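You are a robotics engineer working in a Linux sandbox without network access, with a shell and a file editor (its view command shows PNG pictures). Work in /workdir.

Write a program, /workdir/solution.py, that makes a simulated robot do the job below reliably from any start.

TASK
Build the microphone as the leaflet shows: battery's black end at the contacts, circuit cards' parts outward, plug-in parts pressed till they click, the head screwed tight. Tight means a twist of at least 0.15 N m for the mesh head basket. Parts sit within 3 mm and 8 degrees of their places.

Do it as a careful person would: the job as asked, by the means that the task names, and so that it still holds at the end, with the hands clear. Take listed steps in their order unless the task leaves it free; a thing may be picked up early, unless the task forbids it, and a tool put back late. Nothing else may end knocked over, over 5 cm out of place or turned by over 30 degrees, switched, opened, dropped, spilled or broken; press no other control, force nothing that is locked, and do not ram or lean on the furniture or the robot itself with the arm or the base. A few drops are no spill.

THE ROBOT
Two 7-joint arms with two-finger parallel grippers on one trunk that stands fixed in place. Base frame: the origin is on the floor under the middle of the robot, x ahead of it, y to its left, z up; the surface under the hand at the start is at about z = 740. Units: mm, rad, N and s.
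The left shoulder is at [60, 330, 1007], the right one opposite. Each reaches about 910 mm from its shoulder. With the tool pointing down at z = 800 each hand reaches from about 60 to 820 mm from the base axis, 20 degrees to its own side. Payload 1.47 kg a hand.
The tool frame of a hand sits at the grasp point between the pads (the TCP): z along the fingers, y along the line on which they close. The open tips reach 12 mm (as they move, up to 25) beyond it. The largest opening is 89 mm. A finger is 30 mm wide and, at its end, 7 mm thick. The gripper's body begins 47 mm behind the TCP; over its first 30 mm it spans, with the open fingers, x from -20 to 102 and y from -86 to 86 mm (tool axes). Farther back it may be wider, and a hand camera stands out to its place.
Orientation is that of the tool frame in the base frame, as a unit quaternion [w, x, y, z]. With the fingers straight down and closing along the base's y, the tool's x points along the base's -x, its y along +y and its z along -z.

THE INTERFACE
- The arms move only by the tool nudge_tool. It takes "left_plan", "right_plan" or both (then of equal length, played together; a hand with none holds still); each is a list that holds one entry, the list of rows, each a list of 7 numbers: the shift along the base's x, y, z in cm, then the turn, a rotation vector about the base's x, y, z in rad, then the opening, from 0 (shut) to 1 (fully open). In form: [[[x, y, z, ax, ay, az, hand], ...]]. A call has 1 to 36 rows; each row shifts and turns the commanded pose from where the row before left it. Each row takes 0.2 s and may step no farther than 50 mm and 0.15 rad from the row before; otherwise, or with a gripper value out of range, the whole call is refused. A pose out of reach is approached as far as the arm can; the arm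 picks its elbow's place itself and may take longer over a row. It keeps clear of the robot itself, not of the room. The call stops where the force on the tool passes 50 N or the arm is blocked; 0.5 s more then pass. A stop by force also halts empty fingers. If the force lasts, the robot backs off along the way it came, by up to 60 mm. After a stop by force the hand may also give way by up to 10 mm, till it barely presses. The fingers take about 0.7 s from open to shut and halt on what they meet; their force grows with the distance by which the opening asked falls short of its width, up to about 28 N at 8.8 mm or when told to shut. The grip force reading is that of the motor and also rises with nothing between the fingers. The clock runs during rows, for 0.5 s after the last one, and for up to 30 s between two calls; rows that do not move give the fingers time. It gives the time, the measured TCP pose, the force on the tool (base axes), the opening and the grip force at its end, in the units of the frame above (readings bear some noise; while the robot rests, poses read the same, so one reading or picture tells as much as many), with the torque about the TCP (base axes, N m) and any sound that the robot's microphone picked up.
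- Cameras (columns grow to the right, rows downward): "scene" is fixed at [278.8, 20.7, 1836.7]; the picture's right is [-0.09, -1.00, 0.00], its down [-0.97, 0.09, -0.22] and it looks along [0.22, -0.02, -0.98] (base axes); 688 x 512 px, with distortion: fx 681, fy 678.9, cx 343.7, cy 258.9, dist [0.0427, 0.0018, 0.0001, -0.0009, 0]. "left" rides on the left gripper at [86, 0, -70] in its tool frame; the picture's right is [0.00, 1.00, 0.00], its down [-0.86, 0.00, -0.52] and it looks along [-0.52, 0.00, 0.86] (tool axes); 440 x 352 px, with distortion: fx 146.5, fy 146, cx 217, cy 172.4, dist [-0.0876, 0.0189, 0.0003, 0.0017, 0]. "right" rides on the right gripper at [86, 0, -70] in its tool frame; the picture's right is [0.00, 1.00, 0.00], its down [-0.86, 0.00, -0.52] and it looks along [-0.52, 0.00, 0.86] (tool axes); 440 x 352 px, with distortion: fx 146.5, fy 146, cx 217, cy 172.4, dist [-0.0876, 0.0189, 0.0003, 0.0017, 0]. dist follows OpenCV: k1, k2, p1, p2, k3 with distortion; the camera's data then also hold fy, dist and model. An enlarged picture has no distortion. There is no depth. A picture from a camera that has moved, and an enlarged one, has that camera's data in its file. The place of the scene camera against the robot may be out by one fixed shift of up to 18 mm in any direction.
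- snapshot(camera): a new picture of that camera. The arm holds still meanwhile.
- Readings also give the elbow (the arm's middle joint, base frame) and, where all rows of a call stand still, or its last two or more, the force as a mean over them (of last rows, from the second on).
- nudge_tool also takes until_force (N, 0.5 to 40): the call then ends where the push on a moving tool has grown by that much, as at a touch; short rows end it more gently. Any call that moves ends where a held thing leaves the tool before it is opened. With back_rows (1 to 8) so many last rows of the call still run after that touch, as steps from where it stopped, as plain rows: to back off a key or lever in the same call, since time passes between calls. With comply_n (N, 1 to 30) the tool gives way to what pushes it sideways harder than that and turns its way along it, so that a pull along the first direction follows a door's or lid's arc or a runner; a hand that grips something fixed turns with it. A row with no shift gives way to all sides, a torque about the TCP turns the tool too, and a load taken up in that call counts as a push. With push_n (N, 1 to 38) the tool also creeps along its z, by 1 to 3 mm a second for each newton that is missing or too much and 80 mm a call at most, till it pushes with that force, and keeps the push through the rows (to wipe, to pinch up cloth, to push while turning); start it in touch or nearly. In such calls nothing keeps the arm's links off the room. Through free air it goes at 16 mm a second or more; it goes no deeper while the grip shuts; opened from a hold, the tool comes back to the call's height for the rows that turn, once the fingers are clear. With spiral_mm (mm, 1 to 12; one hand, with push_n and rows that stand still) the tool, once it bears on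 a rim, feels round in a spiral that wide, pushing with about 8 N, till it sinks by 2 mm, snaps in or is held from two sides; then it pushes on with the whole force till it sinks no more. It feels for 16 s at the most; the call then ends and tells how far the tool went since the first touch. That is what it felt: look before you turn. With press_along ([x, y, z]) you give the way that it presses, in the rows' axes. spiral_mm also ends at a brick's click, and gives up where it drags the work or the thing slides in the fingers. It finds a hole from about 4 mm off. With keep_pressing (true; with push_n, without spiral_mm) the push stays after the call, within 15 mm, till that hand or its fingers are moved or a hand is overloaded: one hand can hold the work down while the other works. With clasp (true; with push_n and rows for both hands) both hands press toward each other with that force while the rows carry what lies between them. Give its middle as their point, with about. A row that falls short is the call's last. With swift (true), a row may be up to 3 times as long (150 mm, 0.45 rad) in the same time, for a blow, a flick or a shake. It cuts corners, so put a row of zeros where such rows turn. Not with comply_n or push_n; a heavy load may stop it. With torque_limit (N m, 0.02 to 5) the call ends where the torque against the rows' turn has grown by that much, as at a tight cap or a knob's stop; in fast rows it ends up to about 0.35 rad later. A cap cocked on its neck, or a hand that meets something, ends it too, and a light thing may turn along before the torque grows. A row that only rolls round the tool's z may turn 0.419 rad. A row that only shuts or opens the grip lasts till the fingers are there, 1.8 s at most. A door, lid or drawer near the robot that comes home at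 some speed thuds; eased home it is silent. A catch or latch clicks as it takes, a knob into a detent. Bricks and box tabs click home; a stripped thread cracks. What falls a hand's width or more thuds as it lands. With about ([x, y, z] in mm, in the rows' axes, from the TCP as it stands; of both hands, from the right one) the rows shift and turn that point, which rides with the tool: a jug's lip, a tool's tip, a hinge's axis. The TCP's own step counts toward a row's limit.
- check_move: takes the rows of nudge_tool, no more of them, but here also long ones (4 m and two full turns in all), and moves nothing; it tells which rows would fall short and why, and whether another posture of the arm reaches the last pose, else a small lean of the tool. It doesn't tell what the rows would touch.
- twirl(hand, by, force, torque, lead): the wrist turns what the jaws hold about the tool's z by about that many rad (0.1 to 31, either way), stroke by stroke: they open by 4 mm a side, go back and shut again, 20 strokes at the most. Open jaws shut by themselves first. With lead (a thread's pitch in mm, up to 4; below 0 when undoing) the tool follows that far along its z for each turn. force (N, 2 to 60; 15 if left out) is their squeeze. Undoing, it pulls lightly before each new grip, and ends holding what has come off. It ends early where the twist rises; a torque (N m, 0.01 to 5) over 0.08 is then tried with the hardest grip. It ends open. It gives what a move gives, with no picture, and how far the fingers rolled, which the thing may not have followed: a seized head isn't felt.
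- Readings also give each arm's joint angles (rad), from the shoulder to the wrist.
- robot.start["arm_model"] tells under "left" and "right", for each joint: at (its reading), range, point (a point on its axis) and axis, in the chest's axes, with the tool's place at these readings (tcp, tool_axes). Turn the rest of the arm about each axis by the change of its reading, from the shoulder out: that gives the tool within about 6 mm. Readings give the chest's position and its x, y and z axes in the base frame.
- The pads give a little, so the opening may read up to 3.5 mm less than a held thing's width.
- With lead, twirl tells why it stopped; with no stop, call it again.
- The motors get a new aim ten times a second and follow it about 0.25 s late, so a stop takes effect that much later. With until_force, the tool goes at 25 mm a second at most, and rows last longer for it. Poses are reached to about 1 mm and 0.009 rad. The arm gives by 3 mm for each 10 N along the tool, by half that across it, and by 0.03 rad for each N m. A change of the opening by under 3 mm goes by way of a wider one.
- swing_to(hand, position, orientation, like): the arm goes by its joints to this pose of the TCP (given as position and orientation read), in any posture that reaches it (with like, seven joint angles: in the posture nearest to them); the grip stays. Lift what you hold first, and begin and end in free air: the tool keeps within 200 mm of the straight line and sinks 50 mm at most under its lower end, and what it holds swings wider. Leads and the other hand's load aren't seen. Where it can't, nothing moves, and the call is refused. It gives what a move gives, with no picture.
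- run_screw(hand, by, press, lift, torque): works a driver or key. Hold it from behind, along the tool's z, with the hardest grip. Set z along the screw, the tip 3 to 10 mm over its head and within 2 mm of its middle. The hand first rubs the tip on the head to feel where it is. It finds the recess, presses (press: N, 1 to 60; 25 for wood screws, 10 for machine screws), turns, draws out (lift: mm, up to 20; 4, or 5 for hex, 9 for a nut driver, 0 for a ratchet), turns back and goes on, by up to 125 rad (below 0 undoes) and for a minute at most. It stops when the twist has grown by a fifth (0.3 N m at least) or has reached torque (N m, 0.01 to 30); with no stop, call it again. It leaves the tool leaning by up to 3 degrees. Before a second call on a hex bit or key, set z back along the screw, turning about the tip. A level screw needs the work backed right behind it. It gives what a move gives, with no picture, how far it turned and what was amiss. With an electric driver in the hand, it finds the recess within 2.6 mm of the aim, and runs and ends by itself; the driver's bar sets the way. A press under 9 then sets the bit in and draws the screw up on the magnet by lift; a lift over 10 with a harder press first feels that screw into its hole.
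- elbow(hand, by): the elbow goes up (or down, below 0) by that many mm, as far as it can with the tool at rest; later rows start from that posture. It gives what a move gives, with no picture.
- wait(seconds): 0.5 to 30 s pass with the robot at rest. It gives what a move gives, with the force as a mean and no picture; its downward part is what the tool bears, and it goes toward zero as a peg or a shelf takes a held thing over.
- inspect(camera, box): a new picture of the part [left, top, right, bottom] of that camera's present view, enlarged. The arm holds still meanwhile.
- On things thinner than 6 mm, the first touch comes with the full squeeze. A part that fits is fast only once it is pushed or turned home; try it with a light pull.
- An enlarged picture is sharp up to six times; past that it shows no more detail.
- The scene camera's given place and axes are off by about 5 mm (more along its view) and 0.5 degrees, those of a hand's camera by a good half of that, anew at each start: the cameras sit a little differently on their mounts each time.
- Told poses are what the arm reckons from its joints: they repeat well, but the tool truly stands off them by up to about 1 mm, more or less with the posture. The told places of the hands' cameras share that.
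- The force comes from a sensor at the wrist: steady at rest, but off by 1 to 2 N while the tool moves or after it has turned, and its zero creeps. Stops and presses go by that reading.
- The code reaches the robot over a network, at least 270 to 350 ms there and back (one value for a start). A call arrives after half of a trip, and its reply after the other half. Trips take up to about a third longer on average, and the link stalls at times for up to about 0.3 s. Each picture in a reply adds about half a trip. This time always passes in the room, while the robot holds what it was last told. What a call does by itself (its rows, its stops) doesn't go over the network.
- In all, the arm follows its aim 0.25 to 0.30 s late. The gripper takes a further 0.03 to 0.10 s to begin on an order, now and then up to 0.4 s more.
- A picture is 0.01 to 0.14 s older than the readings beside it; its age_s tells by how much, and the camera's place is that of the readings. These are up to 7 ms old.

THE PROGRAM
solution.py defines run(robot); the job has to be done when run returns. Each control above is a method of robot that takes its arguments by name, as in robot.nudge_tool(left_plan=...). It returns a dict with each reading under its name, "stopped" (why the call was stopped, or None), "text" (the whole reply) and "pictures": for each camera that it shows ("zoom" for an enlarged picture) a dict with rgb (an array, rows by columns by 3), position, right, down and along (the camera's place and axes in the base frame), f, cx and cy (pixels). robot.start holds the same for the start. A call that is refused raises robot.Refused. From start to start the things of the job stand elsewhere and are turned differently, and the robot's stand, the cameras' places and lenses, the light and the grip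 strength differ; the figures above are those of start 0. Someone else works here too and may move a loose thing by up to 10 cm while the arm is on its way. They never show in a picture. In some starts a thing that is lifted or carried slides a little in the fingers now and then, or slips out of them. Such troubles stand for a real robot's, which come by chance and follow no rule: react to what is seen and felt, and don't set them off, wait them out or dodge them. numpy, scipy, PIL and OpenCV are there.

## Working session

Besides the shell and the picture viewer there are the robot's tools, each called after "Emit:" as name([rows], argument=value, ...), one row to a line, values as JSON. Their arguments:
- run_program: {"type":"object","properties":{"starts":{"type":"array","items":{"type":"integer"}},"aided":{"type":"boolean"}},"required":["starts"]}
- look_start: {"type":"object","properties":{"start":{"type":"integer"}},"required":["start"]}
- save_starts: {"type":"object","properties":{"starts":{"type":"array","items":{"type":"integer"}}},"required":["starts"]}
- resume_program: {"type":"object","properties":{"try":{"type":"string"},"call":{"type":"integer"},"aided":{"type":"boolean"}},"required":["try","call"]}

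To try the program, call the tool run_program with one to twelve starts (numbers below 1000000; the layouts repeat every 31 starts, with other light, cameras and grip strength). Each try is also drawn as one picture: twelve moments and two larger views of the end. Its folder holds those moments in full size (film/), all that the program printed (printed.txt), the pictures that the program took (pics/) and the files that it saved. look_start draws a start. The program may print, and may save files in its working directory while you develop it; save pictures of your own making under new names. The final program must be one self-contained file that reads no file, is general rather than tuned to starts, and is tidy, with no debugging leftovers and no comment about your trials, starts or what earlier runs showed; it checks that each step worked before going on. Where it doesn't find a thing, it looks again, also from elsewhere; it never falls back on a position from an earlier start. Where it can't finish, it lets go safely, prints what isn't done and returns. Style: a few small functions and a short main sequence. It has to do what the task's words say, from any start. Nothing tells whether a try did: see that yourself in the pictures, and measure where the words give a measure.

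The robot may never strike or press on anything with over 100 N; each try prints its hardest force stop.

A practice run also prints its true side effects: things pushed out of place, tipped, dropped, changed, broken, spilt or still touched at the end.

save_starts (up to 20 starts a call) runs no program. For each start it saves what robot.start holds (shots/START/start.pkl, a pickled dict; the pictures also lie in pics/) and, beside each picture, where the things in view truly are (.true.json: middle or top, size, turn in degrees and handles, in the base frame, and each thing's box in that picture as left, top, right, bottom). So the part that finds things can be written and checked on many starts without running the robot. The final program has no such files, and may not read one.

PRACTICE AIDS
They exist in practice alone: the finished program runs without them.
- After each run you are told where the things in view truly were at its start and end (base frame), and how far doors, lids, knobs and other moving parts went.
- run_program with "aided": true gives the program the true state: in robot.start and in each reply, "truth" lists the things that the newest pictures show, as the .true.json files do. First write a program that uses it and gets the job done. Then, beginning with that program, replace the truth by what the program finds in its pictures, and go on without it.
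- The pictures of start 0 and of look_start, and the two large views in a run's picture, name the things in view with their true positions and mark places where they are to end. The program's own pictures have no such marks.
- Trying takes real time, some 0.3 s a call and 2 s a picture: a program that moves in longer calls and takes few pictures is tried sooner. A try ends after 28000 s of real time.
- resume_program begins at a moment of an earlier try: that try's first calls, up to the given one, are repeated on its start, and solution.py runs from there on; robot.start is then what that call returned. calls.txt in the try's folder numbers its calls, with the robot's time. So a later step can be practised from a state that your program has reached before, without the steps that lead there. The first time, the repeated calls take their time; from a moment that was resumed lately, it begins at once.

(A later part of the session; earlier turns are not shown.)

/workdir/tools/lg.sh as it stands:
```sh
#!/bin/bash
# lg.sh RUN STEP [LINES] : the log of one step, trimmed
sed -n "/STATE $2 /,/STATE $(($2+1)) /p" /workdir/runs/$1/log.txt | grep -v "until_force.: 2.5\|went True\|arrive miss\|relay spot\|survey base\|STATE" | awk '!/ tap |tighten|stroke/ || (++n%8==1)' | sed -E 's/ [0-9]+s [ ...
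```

Emit:
run_program(starts=[61,33,38,40,46,47,49])

```text
start 61: the program ran to its end; ended at 1440 s after 718 calls; force stops 0; side effects: none; picture: runs/037_start61/film.png
truly, at the start (base frame, mm): microphone desk base middle [639.0, 8.0, 768.0], turned 4.0 degrees; rubber damping ring middle [442.0, -132.0, 747.0], turned -106.0 degrees; preamp circuit card middle [731.0, 250.0, 780.0], turned -90.0 degrees; preamp circuit card middle [731.0, 325.0, 780.0], turned -90.0 degrees; microphone body tube middle [846.0, 155.0, 763.0], turned 87.0 degrees; brass trim ring middle [635.0, -195.0, 765.0], turned -90.0 degrees; nine volt battery middle [503.0, 207.0, 758.0], turned -115.0 degrees; microphone frame middle [691.0, 400.0, 805.0], turned -102.0 degrees; capsule deck middle [605.0, 404.0, 758.0], turned 149.0 degrees; capsule saddle middle [760.0, 285.0, 761.0], turned 36.0 degrees; microphone capsule middle [541.0, 384.0, 754.0], turned 68.0 degrees; mesh head basket middle [485.0, -255.0, 785.0], turned 93.0 degrees; battery cover middle [450.0, -33.0, 757.0], turned -148.0 degrees; gain knob middle [788.0, -52.0, 758.0], turned -142.0 degrees; mute button cap middle [568.0, -339.0, 756.0], turned 17.0 degrees; pop filter middle [695.0, -330.0, 850.0], turned -90.0 degrees
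truly, at the end (base frame, mm): microphone desk base middle [639.0, 8.0, 768.0], turned 4.0 degrees; rubber damping ring middle [637.0, 48.0, 780.0], turned -134.0 degrees; preamp circuit card middle [637.0, 41.0, 844.0], turned 3.0 degrees; preamp circuit card middle [636.0, 56.0, 844.0], turned -177.0 degrees; microphone body tube middle [636.0, 48.0, 843.0], turned -152.0 degrees; brass trim ring middle [637.0, 49.0, 887.0], turned 168.0 degrees; nine volt battery middle [574.0, -20.0, 782.0], turned 3.0 degrees; microphone frame middle [637.0, 48.0, 831.0], turned -176.0 degrees; capsule deck middle [637.0, 48.0, 889.0], turned -176.0 degrees; microphone capsule middle [637.0, 48.0, 923.0], turned 4.0 degrees; mesh head basket middle [637.0, 48.0, 928.0], turned 99.0 degrees; battery cover middle [575.0, -21.0, 784.0], turned 3.0 degrees; gain knob middle [708.0, -36.0, 785.0], turned 161.0 degrees; mute button cap middle [705.0, 17.0, 783.0], turned -87.0 degrees; pop filter middle [642.0, -37.0, 874.0], turned 6.0 degrees
done 15 calls 718 sim 1439.8 real 2036 cpu 204

start 33: the program ran to its end; ended at 1535 s after 760 calls; force stops 0; side effects: none; picture: runs/037_start33/film.png
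truly, at the start (base frame, mm): microphone desk base middle [626.0, -28.0, 768.0], turned 73.0 degrees; rubber damping ring middle [390.0, 306.0, 747.0], turned 131.0 degrees; preamp circuit card middle [681.0, 250.0, 780.0], turned -90.0 degrees; preamp circuit card middle [681.0, 325.0, 780.0], turned -90.0 degrees; microphone body tube middle [616.0, 272.0, 785.0], turned 17.0 degrees; brass trim ring middle [585.0, -195.0, 765.0], turned -90.0 degrees; nine volt battery middle [490.0, 186.0, 758.0], turned 173.0 degrees; microphone frame middle [843.0, 217.0, 762.0], turned -82.0 degrees; capsule deck middle [631.0, 348.0, 758.0], turned 85.0 degrees; capsule saddle middle [483.0, 393.0, 761.0], turned 7.0 degrees; microphone capsule middle [481.0, 15.0, 754.0], turned -68.0 degrees; mesh head basket middle [784.0, -200.0, 766.0], turned -95.0 degrees; battery cover middle [729.0, 359.0, 760.0], turned -14.0 degrees; gain knob middle [773.0, -110.0, 749.0], turned 88.0 degrees; mute button cap middle [556.0, -350.0, 756.0], turned -142.0 degrees; pop filter middle [645.0, -330.0, 850.0], turned -90.0 degrees
truly, at the end (base frame, mm): microphone desk base middle [626.0, -28.0, 768.0], turned 73.0 degrees; rubber damping ring middle [588.0, -15.0, 780.0], turned 99.0 degrees; preamp circuit card middle [470.0, 131.0, 753.0], turned 120.0 degrees; preamp circuit card middle [390.0, 100.0, 744.0], turned -67.0 degrees; microphone body tube middle [616.0, 272.0, 785.0], turned 17.0 degrees; brass trim ring middle [585.0, -195.0, 765.0], turned -90.0 degrees; nine volt battery middle [631.0, -98.0, 782.0], turned 73.0 degrees; microphone frame middle [588.0, -16.0, 831.0], turned -110.0 degrees; capsule deck middle [631.0, 348.0, 758.0], turned 85.0 degrees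; capsule saddle middle [483.0, 393.0, 761.0], turned 7.0 degrees; microphone capsule middle [481.0, 15.0, 754.0], turned -68.0 degrees; mesh head basket middle [784.0, -200.0, 766.0], turned -95.0 degrees; battery cover middle [630.0, -98.0, 784.0], turned -107.0 degrees; gain knob middle [691.0, 21.0, 785.0], turned 87.0 degrees; mute button cap middle [641.0, 37.0, 783.0], turned 73.0 degrees; pop filter middle [645.0, -330.0, 850.0], turned -90.0 degrees
the card does not go in
the card does not go in
the card does not go in
the card does not go in
the card does not go in
the card does not go in
the card does not sit in its place
the card does not go in
the card does not go in
the card does not go in
FAILED Setback('giving up')
done 6 calls 760 sim 1534.8 real 2111 cpu 248

start 38: the program ran to its end; ended at 2151 s after 1175 calls; force stops 0; side effects: none; picture: runs/037_start38/film.png
truly, at the start (base frame, mm): microphone desk base middle [705.0, -133.0, 768.0], turned 115.0 degrees; rubber damping ring middle [488.0, -21.0, 756.0], turned -31.0 degrees; preamp circuit card middle [731.0, 96.0, 780.0], turned -90.0 degrees; preamp circuit card middle [731.0, 171.0, 780.0], turned -90.0 degrees; microphone body tube middle [440.0, 194.0, 780.0], turned 122.0 degrees; brass trim ring middle [638.0, -350.0, 765.0], turned -90.0 degrees; nine volt battery middle [564.0, 33.0, 758.0], turned 46.0 degrees; microphone frame middle [525.0, -132.0, 805.0], turned 108.0 degrees; capsule deck middle [678.0, 154.0, 758.0], turned 74.0 degrees; capsule saddle middle [537.0, 120.0, 761.0], turned -101.0 degrees; microphone capsule middle [800.0, 155.0, 752.0], turned 131.0 degrees; mesh head basket middle [780.0, -320.0, 785.0], turned -63.0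 degrees; battery cover middle [701.0, 281.0, 757.0], turned 116.0 degrees; gain knob middle [702.0, -361.0, 758.0], turned -138.0 degrees; mute button cap middle [517.0, -206.0, 756.0], turned -34.0 degrees; pop filter middle [698.0, -484.0, 850.0], turned -90.0 degrees
truly, at the end (base frame, mm): microphone desk base middle [705.0, -133.0, 768.0], turned 115.0 degrees; rubber damping ring middle [669.0, -151.0, 780.0], turned -109.0 degrees; preamp circuit card middle [675.0, -147.0, 844.0], turned 115.0 degrees; preamp circuit card middle [662.0, -154.0, 844.0], turned -64.0 degrees; microphone body tube middle [669.0, -151.0, 843.0], turned 87.0 degrees; brass trim ring middle [669.0, -150.0, 887.0], turned 26.0 degrees; nine volt battery middle [755.0, -183.0, 782.0], turned 114.0 degrees; microphone frame middle [669.0, -150.0, 831.0], turned -64.0 degrees; capsule deck middle [669.0, -150.0, 889.0], turned 116.0 degrees; capsule saddle middle [669.0, -150.0, 898.0], turned -65.0 degrees; microphone capsule middle [669.0, -150.0, 923.0], turned 116.0 degrees; mesh head basket middle [669.0, -150.0, 928.0], turned -154.0 degrees; battery cover middle [756.0, -182.0, 784.0], turned 115.0 degrees; gain knob middle [720.0, -53.0, 785.0], turned 22.0 degrees; mute button cap middle [672.0, -76.0, 783.0], turned 116.0 degrees; pop filter middle [745.0, -114.0, 874.0], turned -65.0 degrees
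the fingers did not close on the mute cap
the mute cap is not where it was seen
the tube slipped out of the fingers
the basket does not go in
done 15 calls 1175 sim 2151.3 real 3117 cpu 371

start 40: the program ran to its end; ended at 1605 s after 766 calls; force stops 0; side effects: none; picture: runs/037_start40/film.png
truly, at the start (base frame, mm): microphone desk base middle [708.0, -55.0, 768.0], turned -179.0 degrees; rubber damping ring middle [497.0, -246.0, 756.0], turned -175.0 degrees; preamp circuit card middle [740.0, 163.0, 780.0], turned -91.0 degrees; preamp circuit card middle [742.0, 238.0, 780.0], turned -91.0 degrees; microphone body tube middle [830.0, 185.0, 776.0], turned -12.0 degrees; brass trim ring middle [635.0, -280.0, 765.0], turned -91.0 degrees; nine volt battery middle [475.0, 167.0, 758.0], turned 87.0 degrees; microphone frame middle [510.0, 275.0, 805.0], turned 46.0 degrees; capsule deck middle [653.0, 155.0, 758.0], turned 94.0 degrees; capsule saddle middle [439.0, 203.0, 746.0], turned -119.0 degrees; microphone capsule middle [765.0, 309.0, 754.0], turned 55.0 degrees; mesh head basket middle [778.0, -455.0, 785.0], turned 54.0 degrees; battery cover middle [557.0, 66.0, 760.0], turned 32.0 degrees; gain knob middle [672.0, 91.0, 758.0], turned -16.0 degrees; mute button cap middle [532.0, -114.0, 756.0], turned 128.0 degrees; pop filter middle [692.0, -416.0, 850.0], turned -91.0 degrees
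truly, at the end (base frame, mm): microphone desk base middle [708.0, -55.0, 768.0], turned -179.0 degrees; rubber damping ring middle [709.0, -95.0, 780.0], turned -4.0 degrees; preamp circuit card middle [708.0, -103.0, 844.0], turned 1.0 degrees; preamp circuit card middle [708.0, -88.0, 844.0], turned -179.0 degrees; microphone body tube middle [708.0, -95.0, 843.0], turned -23.0 degrees; brass trim ring middle [709.0, -95.0, 887.0], turned -46.0 degrees; nine volt battery middle [774.0, -30.0, 782.0], turned -179.0 degrees; microphone frame middle [709.0, -95.0, 831.0], turned -179.0 degrees; capsule deck middle [709.0, -95.0, 889.0], turned 0.0 degrees; capsule saddle middle [709.0, -95.0, 898.0], turned 180.0 degrees; microphone capsule middle [709.0, -95.0, 923.0], turned 0.0 degrees; mesh head basket middle [709.0, -95.0, 928.0], turned 63.0 degrees; battery cover middle [774.0, -29.0, 784.0], turned 1.0 degrees; gain knob middle [642.0, -8.0, 785.0], turned 90.0 degrees; mute button cap middle [642.0, -61.0, 783.0], turned -89.0 degrees; pop filter middle [708.0, -10.0, 874.0], turned 179.0 degrees
done 15 calls 766 sim 1604.6 real 2155 cpu 224

start 46: the program ran to its end; ended at 1741 s after 899 calls; force stops 0; side effects: none; picture: runs/037_start46/film.png
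truly, at the start (base frame, mm): microphone desk base middle [634.0, -18.0, 768.0], turned 92.0 degrees; rubber damping ring middle [480.0, -299.0, 756.0], turned -48.0 degrees; preamp circuit card middle [634.0, 197.0, 780.0], turned -89.0 degrees; preamp circuit card middle [632.0, 272.0, 780.0], turned -89.0 degrees; microphone body tube middle [533.0, 240.0, 785.0], turned -104.0 degrees; brass trim ring middle [548.0, -251.0, 765.0], turned -89.0 degrees; nine volt battery middle [375.0, 197.0, 758.0], turned 85.0 degrees; microphone frame middle [466.0, 351.0, 805.0], turned 3.0 degrees; capsule deck middle [420.0, 18.0, 758.0], turned 6.0 degrees; capsule saddle middle [728.0, 282.0, 749.0], turned 175.0 degrees; microphone capsule middle [581.0, 347.0, 754.0], turned -60.0 degrees; mesh head basket middle [392.0, -277.0, 785.0], turned 164.0 degrees; battery cover middle [473.0, 110.0, 760.0], turned -163.0 degrees; gain knob middle [395.0, -212.0, 758.0], turned 90.0 degrees; mute button cap middle [432.0, -117.0, 756.0], turned 163.0 degrees; pop filter middle [611.0, -384.0, 850.0], turned -89.0 degrees
truly, at the end (base frame, mm): microphone desk base middle [634.0, -17.0, 768.0], turned 92.0 degrees; rubber damping ring middle [594.0, -19.0, 780.0], turned 118.0 degrees; preamp circuit card middle [602.0, -19.0, 844.0], turned 92.0 degrees; preamp circuit card middle [586.0, -19.0, 844.0], turned -88.0 degrees; microphone body tube middle [594.0, -19.0, 843.0], turned -107.0 degrees; brass trim ring middle [594.0, -19.0, 887.0], turned -133.0 degrees; nine volt battery middle [660.0, -82.0, 782.0], turned 92.0 degrees; microphone frame middle [594.0, -19.0, 831.0], turned -88.0 degrees; capsule deck middle [594.0, -19.0, 889.0], turned -88.0 degrees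; capsule saddle middle [594.0, -19.0, 898.0], turned -86.0 degrees; microphone capsule middle [594.0, -19.0, 923.0], turned 93.0 degrees; mesh head basket middle [594.0, -19.0, 928.0], turned -146.0 degrees; battery cover middle [661.0, -82.0, 784.0], turned -88.0 degrees; gain knob middle [680.0, 50.0, 785.0], turned -46.0 degrees; mute button cap middle [627.0, 48.0, 783.0], turned -178.0 degrees; pop filter middle [679.0, -16.0, 874.0], turned 92.0 degrees
the card slipped out of the fingers
the card is not where it was seen
the card does not sit in its place
done 15 calls 899 sim 1740.8 real 2439 cpu 276

start 47: the program ran to its end; ended at 1544 s after 738 calls; force stops 0; side effects: none; picture: runs/037_start47/film.png
truly, at the start (base frame, mm): microphone desk base middle [600.0, -160.0, 768.0], turned -90.0 degrees; rubber damping ring middle [650.0, -341.0, 756.0], turned -11.0 degrees; preamp circuit card middle [681.0, 100.0, 780.0], turned -90.0 degrees; preamp circuit card middle [681.0, 175.0, 780.0], turned -90.0 degrees; microphone body tube middle [628.0, 239.0, 785.0], turned 33.0 degrees; brass trim ring middle [585.0, -345.0, 765.0], turned -90.0 degrees; nine volt battery middle [397.0, 17.0, 753.0], turned 15.0 degrees; microphone frame middle [724.0, 110.0, 805.0], turned 3.0 degrees; capsule deck middle [621.0, 130.0, 758.0], turned 58.0 degrees; capsule saddle middle [551.0, 305.0, 753.0], turned -19.0 degrees; microphone capsule middle [531.0, 165.0, 754.0], turned 44.0 degrees; mesh head basket middle [577.0, -442.0, 785.0], turned 26.0 degrees; battery cover middle [434.0, 188.0, 760.0], turned 8.0 degrees; gain knob middle [767.0, -301.0, 749.0], turned 147.0 degrees; mute button cap middle [528.0, -32.0, 756.0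], turned 18.0 degrees; pop filter middle [645.0, -480.0, 850.0], turned -90.0 degrees
truly, at the end (base frame, mm): microphone desk base middle [600.0, -160.0, 768.0], turned -90.0 degrees; rubber damping ring middle [641.0, -160.0, 780.0], turned 124.0 degrees; preamp circuit card middle [648.0, -159.0, 844.0], turned 91.0 degrees; preamp circuit card middle [633.0, -160.0, 844.0], turned -90.0 degrees; microphone body tube middle [640.0, -160.0, 843.0], turned 138.0 degrees; brass trim ring middle [640.0, -159.0, 887.0], turned -43.0 degrees; nine volt battery middle [574.0, -93.0, 782.0], turned -90.0 degrees; microphone frame middle [640.0, -160.0, 831.0], turned -90.0 degrees; capsule deck middle [640.0, -160.0, 889.0], turned 90.0 degrees; capsule saddle middle [640.0, -160.0, 898.0], turned 90.0 degrees; microphone capsule middle [640.0, -160.0, 923.0], turned 90.0 degrees; mesh head basket middle [640.0, -160.0, 928.0], turned 88.0 degrees; battery cover middle [575.0, -94.0, 784.0], turned 90.0 degrees; gain knob middle [552.0, -226.0, 785.0], turned 132.0 degrees; mute button cap middle [605.0, -226.0, 783.0], turned 0.0 degrees; pop filter middle [555.0, -160.0, 874.0], turned -92.0 degrees
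done 15 calls 738 sim 1543.3 real 2169 cpu 202

start 49: the program ran to its end; ended at 1462 s after 713 calls; force stops 0; side effects: none; picture: runs/037_start49/film.png
truly, at the start (base frame, mm): microphone desk base middle [550.0, -60.0, 768.0], turned -90.0 degrees; rubber damping ring middle [706.0, -34.0, 752.0], turned 18.0 degrees; preamp circuit card middle [631.0, 200.0, 780.0], turned -90.0 degrees; preamp circuit card middle [631.0, 275.0, 780.0], turned -90.0 degrees; microphone body tube middle [549.0, 111.0, 785.0], turned 107.0 degrees; brass trim ring middle [535.0, -245.0, 765.0], turned -90.0 degrees; nine volt battery middle [559.0, 255.0, 758.0], turned 33.0 degrees; microphone frame middle [741.0, 185.0, 762.0], turned -89.0 degrees; capsule deck middle [352.0, 129.0, 756.0], turned -14.0 degrees; capsule saddle middle [603.0, 353.0, 761.0], turned -133.0 degrees; microphone capsule middle [457.0, 233.0, 754.0], turned 25.0 degrees; mesh head basket middle [526.0, -410.0, 785.0], turned -142.0 degrees; battery cover middle [345.0, 255.0, 756.0], turned -8.0 degrees; gain knob middle [683.0, -137.0, 758.0], turned 160.0 degrees; mute button cap middle [425.0, 31.0, 756.0], turned -25.0 degrees; pop filter middle [595.0, -380.0, 850.0], turned -90.0 degrees
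truly, at the end (base frame, mm): microphone desk base middle [550.0, -60.0, 768.0], turned -90.0 degrees; rubber damping ring middle [591.0, -60.0, 780.0], turned 170.0 degrees; preamp circuit card middle [583.0, -60.0, 844.0], turned -90.0 degrees; preamp circuit card middle [598.0, -60.0, 844.0], turned 90.0 degrees; microphone body tube middle [591.0, -61.0, 843.0], turned -70.0 degrees; brass trim ring middle [590.0, -59.0, 887.0], turned 30.0 degrees; nine volt battery middle [525.0, 6.0, 782.0], turned -90.0 degrees; microphone frame middle [590.0, -60.0, 831.0], turned -90.0 degrees; capsule deck middle [590.0, -60.0, 889.0], turned 89.0 degrees; capsule saddle middle [590.0, -60.0, 898.0], turned -91.0 degrees; microphone capsule middle [590.0, -60.0, 923.0], turned 89.0 degrees; mesh head basket middle [590.0, -60.0, 928.0], turned -63.0 degrees; battery cover middle [525.0, 6.0, 784.0], turned -90.0 degrees; gain knob middle [502.0, -126.0, 785.0], turned 145.0 degrees; mute button cap middle [555.0, -126.0, 783.0], turned 0.0 degrees; pop filter middle [505.0, -60.0, 874.0], turned -92.0 degrees
done 15 calls 713 sim 1461.5 real 2115 cpu 222
```

```bash
cd /workdir; W=190 tools/lg.sh 037_start33 6 110; grep -n "SEATED saddle\|pushed" runs/037_start61/log.txt | sed -n 10,14p | cut -c1-150
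```

```text
[403] ===== card left 1.0 2 [-5.05 0. 54.68] lean 15 slope 15 22
[409] examine card ['715/0.32', '715/0.32'] 1 sup 0.71 (685.1,251.7,749.7) yaw -89.9 z(-0.058,-0.018,1.00) [ 0.04 0.42 -0.45 0.91 -1.31 0.13]
[414] at part [-0.85 0.77 0.39] [ 0. -0.1 0. ]
[418] hold [0.77 0.83 0.86] 1.0 2.0 [ 0.1 -0.09 0.13 0.09 0.06 0.09]
[425] refit base [0.64 0.61] [-1.84 2.18 -0.32 0.33 0.46 0.63] [ 0.01 -0.14 0.59] (626.6,-26.3,749.2) yaw 72.8 z(0.002,-0.003,1.00)
[425] across 93 1.3 [ -92.85 -161.26 38.37]
[428] base across [-0.1 -1.08 -0.2 -0.38 -0.21 -0.2 ] [ 0.43 1428.1 ]
[429] hold X [0.63 0.67 0.68 0.55] 0.5 2.0 [-0.39 0.16 2.24 -0.25 -1.02 -0.02]
[434] tap 1 height -1.1 [ 0.15 -0.7 ] [-0.1 -0.3 0.6]
[437]  {'until_force': 4} {'stopped': 'row 3 (left hand): touch
[437] touch: left 36.7 of 44.0 [ 0. 0. -2.3]
[439] SETBACK the card does not go in
[445] refit base [0.7 0.68] [-0.02 0.08 -1.18 0.15 0.2 0.11] [-0.17 0.1 -0.37] (626.4,-26.1,747.6) yaw 72.9 z(0.005,-0.006,1.00)
[445] across 99 1.3 [ -92.97 -160.94 39.44]
[448] base across [-0.03 -0.85 2.25 -0.55 -0.42 0.02] [ 0.44 1492.2 ]
[449] hold X [0.65 0.68 0.69 0.56] 0.5 2.0 [-0.17 -0.04 0.79 0.01 0.07 0.01]
[466]  {'until_force': 4} {'stopped': 'row 3 (left hand): touch
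[466] touch: left 38.5 of 44.0 [ 0.1 -0.1 0. ]
[468] SETBACK the card does not go in
[474] refit base [0.58 0.63] [ 0.35 0.16 -0.39 0.04 -0.03 0.04] [-0.39 0.03 -0.22] (626.4,-25.9,747.0) yaw 73.0 z(0.005,-0.006,1.00)
[474] across 96 1.3 [ -92.74 -160.82 40.45]
[477] base across [-0.38 -0.42 2.05 -0.58 -0.32 -0.28] [ 0.44 1469.48]
[479] hold X [0.45 0.66 0.66 0.55] 0.5 2.0 [-1.22 -0.05 3.08 0.05 -0.3 -0.04]
[489] tap 2 height 2.5 [-1.62 -0.61] [0. 0. 0.7]
[505] tap 10 height 2.2 [-2.46 0.52] [-0.1 -0.1 0.6]
[521] tap 18 height 2.0 [-2.49 0.22] [0. 0.1 0.7]
[537]  {'until_force': 4} {'stopped': 'row 3 (left hand): touch
[537] touch: left 45.9 of 44.0 [ 0.1 -0.2 0.5]
[539] SETBACK the card does not go in
[539] ===== put away card
[541]  {'until_force': 4} {'stopped': 'row 4 (left hand): touch
[581] survey card 0.47 tube 0.75 deck 0.55 saddle 0.84 capsule 0.60 basket 0.55
[581] ===== card left 7.3 27.8 [ 0. 2.99 48.55] lean 60 slope 30 47.8
[587] examine card ['1692/0.46', '1692/0.46'] 3 sup 0.91 (510.0,83.7,755.3) yaw -152.4 z(-0.464,0.886,0.00) [ 0.42 -0.3 -0.41 0.27 -0.6 0.17]
[592] at part [-0.24 -0.12 -0.21] [ 0. -0.2 -0.2]
[596] hold [0.8 0.79 0.95] 1.0 28.1 [-0.17 -0.14 -0.47 -1.29 -0.25 2.03]
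[602] refit base [0.62 0.69] [-0.67 -1.13 1.34 -0.28 0.02 0.01] [-0.28 -0.13 0.15] (625.4,-27.2,748.5) yaw 72.9 z(0.005,-0.001,1.00)
[602] across 65 1.3 [ -92.87 -160.7 40.64]
[605] base across [ 0.84 -0.2 0.59 -0.16 -0.38 -0.26] [ 0.42 1437.81]
[606] hold X [0.64 0.63 0.64 0.67] 0.4 28.1 [ 0.59 -0.22 -0.61 -0.27 0.09 -0.16]
[611] tap 1 height -4.4 [-0.11 0.1 ] [0.1 0.2 0.4]
[612]  {'until_force': 4} {'stopped': 'row 3 (left hand): touch
[612] touch: left 27.5 of 32.0 [ 0.8 -0.2 0.3]
[614] SETBACK the card does not go in
[620] refit base [0.64 0.66] [ 0.54 0.27 -1.21 -0.01 0.02 0.09] [-0.38 0.02 0.21] (625.6,-26.9,747.5) yaw 72.9 z(0.006,-0.001,1.00)
[620] across 63 1.3 [ -92.66 -160.52 41.8 ]
[623] base across [ 0.3 0.85 0.97 -0.23 -0.37 -0.25] [ 0.44 1488.88]
[624] hold X [0.65 0.65 0.65 0.72] 0.4 28.1 [-0.75 0.08 0.26 -0.23 -0.67 -0.04]
[641]  {'until_force': 4} {'stopped': 'row 3 (left hand): touch
[641] touch: left 27.6 of 32.0 [ 1. -0.3 0.3]
[643] SETBACK the card does not go in
[649] refit base [0.64 0.67] [ 0.2 -0.19 -0.15 0.02 0.02 0.04] [-0.48 -0.03 0.18] (625.3,-27.1,747.5) yaw 72.9 z(0.006,-0.001,1.00)
[649] across 65 1.3 [ -92.85 -160.62 41.03]
[652] base across [ 0.88 0.33 1.54 -0.23 -0.43 -0.26] [ 0.43 1473.36]
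[653] hold X [0.63 0.63 0.63 0.69] 0.4 28.1 [-0.42 0.09 -0.15 -0.2 -0.82 0.07]
[661]  {'until_force': 4} {'stopped': 'row 3 (left hand): touch
[661] touch: left 27.2 of 32.0 [ 1.1 -0.4 0.4]
[663] SETBACK the card does not go in
[663] ===== put away card
[666]  {'until_force': 4} {'stopped': 'row 11 (left hand): touch
[668] lead card (592.5,-15.8,811.5) yaw 73.0 z(0.005,-0.006,1.00)
[676] SEAT card [0.33 0.28 0.27 0.32 0.37 0.38 0.27 0.32 0.35 0.36 0.37 0.35 0.33] [ 0.44 -0. 29.55 -0.88 0.08 1.47] 
[681] SEAT card [0.15 0.08 0.09 0.07 0.06 0.06 0.03 0.02 0.01 0.02 0.02 0.04] [-0.41 -0.27 -3.31 0.1 1.11 0.02] 
[681] SETBACK the card does not sit in its place
[681] lead card (685.0,251.7,750.0) yaw -90.0 z(-0.035,-0.002,1.00)
[681] ===== card left 1.0 2 [-5.05 0. 54.68] lean 15 slope 15 22
[687] examine card ['951/0.38', '951/0.38'] 1 sup 0.71 (685.2,326.5,749.9) yaw -90.1 z(-0.070,-0.010,1.00) [-0.78 -0.83 -0.43 0.49 -1.96 -0.2 ]
[690] at part [-0.66 -1.13 0.13] [-0.1 -0.3 -0.1]
[694] hold [0.78 0.84 0.84] 1.0 2.0 [ 0.92 0.01 -0.02 0.06 1.32 0.16]
[700] refit base [0.63 0.59] [-0.37 0.12 -0.48 0.07 -0.02 0.32] [ 0.17 -0.32 -0.08] (626.0,-27.6,747.4) yaw 72.9 z(0.003,-0.002,1.00)
[700] across 97 1.7 [ -73.23 -125.64 122.28]
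[703] base across [-0.49 -0.01 -1.49 -0.04 0.46 -0.32] [ 0.53 1209.49]
[705] hold X [0.41 0.7 0.7 0.55] 0.3 2.0 [-1.96 -0.19 1.98 0.4 -0.44 0.34]
[711] tap 1 height -3.8 [-0.36 -0.1 ] [ 0.1 -0.1 0.5]
[712]  {'until_force': 4} {'stopped': 'row 3 (left hand): touch
[712] touch: left 39.8 of 44.0 [-0.2 -0.1 1.2]
[714] SETBACK the card does not go in
[720] refit base [0.61 0.57] [ 0.12 0.5 0.11 -0.01 -0.01 -0.04] [ 0.05 -0.28 -0.14] (626.2,-27.4,747.4) yaw 72.9 z(0.003,-0.002,1.00)
[720] across 93 1.7 [ -71.78 -125.56 123.22]
[723] base across [-1.02 0.11 -0.56 -0.03 0.46 -0.34] [ 0.53 1194.19]
[724] hold X [0.68 0.67 0.67 0.53] 0.3 2.0 [ 0.05 -0.01 -0.59 0.07 0.14 -0.02]
[731]  {'until_force': 4} {'stopped': 'row 3 (left hand): touch
[731] touch: left 40.5 of 44.0 [-0.2 0.2 0.5]
[733] SETBACK the card does not go in
[739] refit base [0.67 0.59] [-0.48 -0. 0.22 -0.03 0.04 -0.05] [ 0.22 -0.41 0.06] (625.9,-27.8,747.7) yaw 72.9 z(0.004,-0.001,1.00)
[739] across 95 1.7 [ -73.03 -125.47 122.58]
[742] base across [-0.71 0.23 -1.46 -0.01 0.38 -0.27] [ 0.54 1202.9 ]
[743] hold X [0.69 0.69 0.69 0.54] 0.3 2.0 [ 0.1 0.03 0.24 0.03 -0.13 0.06]
[752]  {'until_force': 4} {'stopped': 'row 3 (left hand): touch
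[752] touch: left 39.9 of 44.0 [-0.2 0.1 0.6]
[754] SETBACK the card does not go in
[754] ===== put away card
[757]  {'until_force': 4} {'stopped': 'row 4 (left hand): touch
[759] Traceback (most recent call last):
 File "solution.py", line 2611, in run
 save_state(bench,k); build(bench,step); done=k+1
 ~~~~~^^^^^^^^^^^^
 File "solution.py", line 2502, in build
 part = persist(bench, advance, step)
 File "solution.py", line 2477, in persist
 raise Setback("giving up")
<run_path>.Setback: giving up

295:[458 889s 1195r] pushed: left 0.3 ['snap'] [-2.1  1.2  6.9] [ 0.63 -0.67  0.35 -0.04 -0.32 -0.03]
322:[491 948s 1298r] pushed: left 0.6 ['snap'] [-2.2  2.1  6.8] [ 0.16  0.05  0.62 -0.24 -0.24 -0.03]
323:[494 952s 1306r] SEATED saddle 
349:[526 1019s 1397r] pushed: left -0.5 ['snap'] [-1.7  1.5  6.9] [-0.02 -0.16 -0.54 -0.2  -0.04  0.11]
373:[559 1088s 1496r] pushed: left -1.2 [] [ 0.   0.  -0.5] [0.28 0.26 0.82 0.33 0.17 0.13]
```

```bash
cd /workdir && W=190 tools/lg.sh 037_start33 5 70 | tail -32; sed -n '/STATE 6 /,$p' runs/037_start33/log.txt | grep " tap \|touch: " | cut -c1-90 | sed -n '1,14p;38,70p'; grep -n '"frame"\|"card"' -A4 src/b_shapes.py | cut -c1-190 | head -70; ls runs/037_start33/*.jpg | sed 's/.*\///' | grep "across\|site\|touch\|seat" | tr '\n' ' '
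```

```text
[288] ===== frame left 4.8 48 [-3.12 5.41 29.87] lean 105 slope 28 68
[293] examine frame ['5775/0.36', '5775/0.36'] 14 sup 0.49 (786.8,214.1,763.0) yaw -82.8 z(0.997,0.059,-0.05) [ 1.81 -1.02 -2.52 2.2 -0.51 -0.02]
[298] at part [0.51 0.06 0.07] [ 0.1 -0.1 0.3]
[303] hold [0.74 0.75 0.75] 0.2 47.3 [-0.22 -0.05 -0.82 -0.36 0.03 0.01]
[303] ===== relay frame 2.1 slope 30
[306] hold [0.75 0.75 0.75] 0.2 47.3 [ 0.03 -0.01 -0.08 -0.52 -0.12 -0.2 ]
[307] set down frame -0.9048247031536221 (467.3,213.8,779.2) yaw -148.9 z(0.502,-0.837,-0.22)
[309] ===== frame right 2.0 36.5 [ 0. 6.62 53.33] lean 60 slope 43 56.5
[315] examine frame ['10138/0.65', '10138/0.65'] 6 sup 0.59 (467.4,212.4,778.4) yaw -148.8 z(0.505,-0.838,-0.21) [ 0.21 -1.51 -1.21 -0.95 0.26 0.12]
[320] at part [ 1.03 -0.06 -0.92] [-0.2 0.2 0.2]
[325] hold [0.55 0.57 0.6 ] 0.2 36.7 [ 0.77 0.41 -2.37 -4.22 -1.61 -1.96]
[331] refit base [0.53 0.55] [ 2.88 -1.82 1.06 -0.07 -0.5 -0.7 ] [-0.12 0.02 0.57] (628.5,-28.3,748.9) yaw 72.3 z(-0.006,0.002,1.00)
[331] across 61 1.8 [261.62 -20.53 123.43]
[334] base across [-2.27 -0.55 -1.38 -0.33 0.26 0.82] [ 0.72 786.15]
[336] hold X [0.52 0.61 0.61] 0.1 36.7 [-1.36 -0.55 3.51 0.36 1.55 0.4 ]
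[344] tap 1 height -1.0 [-0.03 -0.06] [-0.1 -0.1 0.1]
[360] tap 9 height 0.8 [2.27 1.9 ] [0. 0.3 0.4]
[376] tap 17 height 0.8 [1.96 3.05] [0.1 0.1 0.4]
[392] tap 25 height 0.7 [1.17 3.61] [ 0. -0.1 0.3]
[394]  {'until_force': 4} {'stopped': 'row 4 (right hand): touch
[394] touch: left 10.7 of 12.0 [-0.3 0. 0.5]
[396]  {'push_n': 14.0, 'press_along': [0, 0, -1], 'spiral_mm': 3} {'the right tool went since the first touch': [0.0, 0.9, -1.4]}
[396] push 14 {'spiral_mm': 3} [ 0.4 -2.6 9.1]
[397] push 14 {} [-2.2 -3.9 13.9]
[398] push 22 {} [-1.7 -4.1 20.3]
[399] push 30 {} [ 4.8 -3.5 16.8]
[400]  {'push_n': 4.0, 'press_along': [0, 0, -1]} {'heard': 'snap'}
[400] push 4 {} [ 4.1 -3.1 2.5]
[400] pushed: left -2.2 ['snap'] [ 4.1 -3.1 2.5] [ 0.66 -0.62 -2.23 0.06 -0.68 -0.04]
[403] SEATED frame 
[434 899s 1217r] tap 1 height -1.1 [ 0.15 -0.7 ] [-0.1 -0.3  0.6]
[436 903s 1224r] tap 2 height -5.5 [-0.76  0.86] [0.4 0.  1.3]
[437 904s 1228r] touch: left 36.7 of 44.0 [ 0.   0.  -2.3]
[457 940s 1283r] tap 1 height -0.4 [0.02 0.04] [ 0.  -0.3  0.7]
[459 943s 1289r] tap 2 height -0.4 [0.47 0.6 ] [-0.1 -0.1  0.6]
[461 946s 1295r] tap 3 height -0.4 [-0.24 -0.14] [0.  0.  0.7]
[463 950s 1301r] tap 4 height -0.5 [1.87 0.82] [-0.1 -0.1  0.5]
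[465 954s 1308r] tap 5 height -5.0 [-1.17  0.39] [0.  0.3 1. ]
[466 956s 1311r] touch: left 38.5 of 44.0 [ 0.1 -0.1  0. ]
[487 993s 1367r] tap 1 height 2.2 [ 0.04 -0.08] [ 0.  -0.1  0.5]
[489 997s 1373r] tap 2 height 2.5 [-1.62 -0.61] [0.  0.  0.7]
[491 1000s 1378r] tap 3 height 2.1 [-0.1  -0.31] [-0.1 -0.2  0.5]
[493 1004s 1385r] tap 4 height 2.1 [-0.    0.73] [ 0.1 -0.1  0.6]
[495 1008s 1391r] tap 5 height 1.8 [-1.56 -0.99] [-0.2 -0.2  0.5]
[630 1254s 1748r] tap 1 height 0.3 [ 0.35 -0.62] [ 0.2 -0.1  0.8]
[632 1258s 1754r] tap 2 height 0.4 [-1.44  1.45] [0.2 0.  0.6]
[634 1262s 1760r] tap 3 height 0.4 [-1.86  1.3 ] [ 0.3 -0.1  0.6]
[636 1265s 1765r] tap 4 height 0.5 [ 0.33 -0.18] [ 0.2 -0.1  0.7]
[638 1268s 1771r] tap 5 height 0.3 [-1.28  1.3 ] [ 0.  -0.1  0.8]
[640 1273s 1779r] tap 6 height -4.2 [-0.37  0.02] [0.4 0.  0.6]
[641 1274s 1782r] touch: left 27.6 of 32.0 [ 1.  -0.3  0.3]
[660 1310s 1837r] tap 1 height -4.5 [-0.29  0.03] [-0.1 -0.1  0.8]
[661 1312s 1840r] touch: left 27.2 of 32.0 [ 1.1 -0.4  0.4]
[711 1435s 2008r] tap 1 height -3.8 [-0.36 -0.1 ] [ 0.1 -0.1  0.5]
[712 1437s 2011r] touch: left 39.8 of 44.0 [-0.2 -0.1  1.2]
[730 1468s 2051r] tap 1 height -3.3 [-0.42 -0.09] [-0.1 -0.2  0.5]
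[731 1469s 2054r] touch: left 40.5 of 44.0 [-0.2  0.2  0.5]
[751 1503s 2085r] tap 1 height -3.9 [-0.8  -0.21] [0.1 0.  0.6]
[752 1505s 2086r] touch: left 39.9 of 44.0 [-0.2  0.1  0.6]
40:    "frame": Shape(
41-        Piece("steel", box(16, 8, 0, 12, tip=2)),
42-        Piece("steel", lathe((36, 12), (46.8, 24.2), (48, 32.2))),
43-        Piece("steel", lathe((41.2, 32.2), (41.2, 36.6), (37, 38.3))),
44-        *[Piece("gold", box(7.1, 15.9, 38.3, 104, x=14.7 * side), box(3, 2.7, 38.3, 104, 12.65 * side, 4.2),
--
47:    "card": Shape(
48-        Piece("green", box(27.7, 1.9, 0, 62)),
49-        Piece("blue", drum(5.4, 20, 32, 5.7, -3.8)),
50-        Piece("red", box(9, 4.9, 20, 31, -3.1, -3.4)),
51-        Piece("black", box(14, 2, 37, 43, y=-1.95))),
--
152:    "frame": Part(2, 1.2, 38, [Pinch(SIDE, 16, (-18, 18), (40, 104)), Pinch(FRONT, 36.5, (-8, 8), (40, 104)),
153-                               *all_round(48, (24.2, 32.2), 9)]),
154:    "card": Part(1, 0.1, 30, [Pinch(SIDE, 2, (-14, 14), (50, 62)), Pinch(FRONT, 27.8, (-1, 1), (14, 62)), CARD_PARTS]),
155-    "tube": Part(0, 1.0, 36, [Pinch(FRONT, 48, (0, 0), (0, 72))]),
156-    "deck": Part(2, 0.6, 6, [*all_round(43, (5, 18.5), 7), *all_round(51.8, (0, 4), 4)]),
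157-    "saddle": Part(2, 0.05, 15, [Pinch(SIDE, 13, (-8.5, 8.5), (8, 25)), Pinch(FRONT, 17.8, (-6, 6), (8, 25)),
158-                                 endwise(25, (-3, 3), (-4, 4))]),
--
169:HELD = [("card", pose((-260, 105.3, 0)) @ turn(X, 2)), ("card", pose((-335, 105.3, 0)) @ turn(X, 2)),
170-        ("brass ring", pose((185, 5, 12))), ("pop filter", pose((320, 65, 2)))]
171-
172-# A step of the leaflet: the part, its place on the base, how far above that it first touches, how
173-# far above it the fingers may let go (the least first), and whether it clicks.
--
182:    Step("frame", pose((0, 40, 26)), 12, (0,), True),
183:    Step("card", pose((0, 35.8, 64.3)), 66, (22, 34, 46), False),
184:    Step("card", pose((0, 44.2, 64.3)) @ turn(Z, 180), 66, (22, 34, 46), False),
185-    Step("tube", pose((0, 40, 58.2)), 76, (0,), False),
186-    Step("deck", pose((0, 40, 130)), 8, (0,), True),
187-    Step("saddle", pose((0, 40, 136)), 8, (0,), True),
188-    Step("capsule", pose((0, 40, 154)), 7, (0,), True),
across_111.jpg across_152.jpg across_191.jpg across_231.jpg across_270.jpg across_334.jpg across_428.jpg across_448.jpg across_477.jpg across_605.jpg across_623.jpg across_652.jpg across_703.jpg across_723.jpg across_742.jpg seat_122.jpg seat_129.jpg seat_165.jpg seat_676.jpg seat_681.jpg site_108_0.jpg site_108_1.jpg site_149_0.jpg site_149_1.jpg site_188_0.jpg site_188_1.jpg site_228_0.jpg site_228_1.jpg site_267_0.jpg site_267_1.jpg site_331_0.jpg site_331_1.jpg site_425_0.jpg site_425_1.jpg site_445_0.jpg site_445_1.jpg site_474_0.jpg site_474_1.jpg site_602_0.jpg site_602_1.jpg site_620_0.jpg site_620_1.jpg site_649_0.jpg site_649_1.jpg site_700_0.jpg site_700_1.jpg site_720_0.jpg site_720_1.jpg site_739_0.jpg site_739_1.jpg touch_207.jpg touch_395.jpg 
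```

```bash
cd /workdir && export OMP_NUM_THREADS=1 OPENBLAS_NUM_THREADS=1; cat tools/show.py; sed -n 40,47p src/b_shapes.py; python3 tools/show.py 037_start33 site_425_1 across_428 site_700_1 across_703 site_602_1 seat_676
```

```text
__name__='x'
exec(open('/workdir/tools/det.py').read())
# show.py RUN name[:key]... : dumped views with the fitted outline
run='runs/'+sys.argv[1]; ims=[]
for a in sys.argv[2:]:
    n,*key=a.split(':'); v=loadview(f'{run}/{n}'); d=v.d
    if n.startswith('site'):
        s=Shape(*SHAPES['base'].pieces,*[p.moved(seat) for k,seat in d['built'] for p in SHAPES[k].pieces]); items=[(s,d['T'])]
    elif 'kind' in d: items=[(SHAPES[d['kind']],d[k]) for k in key or ['T'] if k in d]
    else: items=[]
    im=overlay(v,items,2,None,.65); im=cv2.resize(im,(800,int(800*im.shape[0]/im.shape[1])),interpolation=cv2.INTER_AREA)[:640]
    im=np.vstack([im,np.zeros((640-len(im),800,3),'u1')]); cv2.putText(im,a,(5,20),0,.6,(255,255,255),2); ims.append(im)
while len(ims)%2: ims.append(ims[0]*0)
cv2.imwrite('view/a.png',np.vstack([np.hstack(ims[i:i+2]) for i in range(0,len(ims),2)])[...,::-1])
    "frame": Shape(
        Piece("steel", box(16, 8, 0, 12, tip=2)),
        Piece("steel", lathe((36, 12), (46.8, 24.2), (48, 32.2))),
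        Piece("steel", lathe((41.2, 32.2), (41.2, 36.6), (37, 38.3))),
        *[Piece("gold", box(7.1, 15.9, 38.3, 104, x=14.7 * side), box(3, 2.7, 38.3, 104, 12.65 * side, 4.2),
                box(3, 2.7, 38.3, 104, 12.65 * side, -4.2)) for side in (-1, 1)],
        *[Piece("steel", lathe((3.5, 104), (3.5, 110), (1.6, 112), x=16.45 * side, sides=12)) for side in (-1, 1)]),
    "card": Shape(
```

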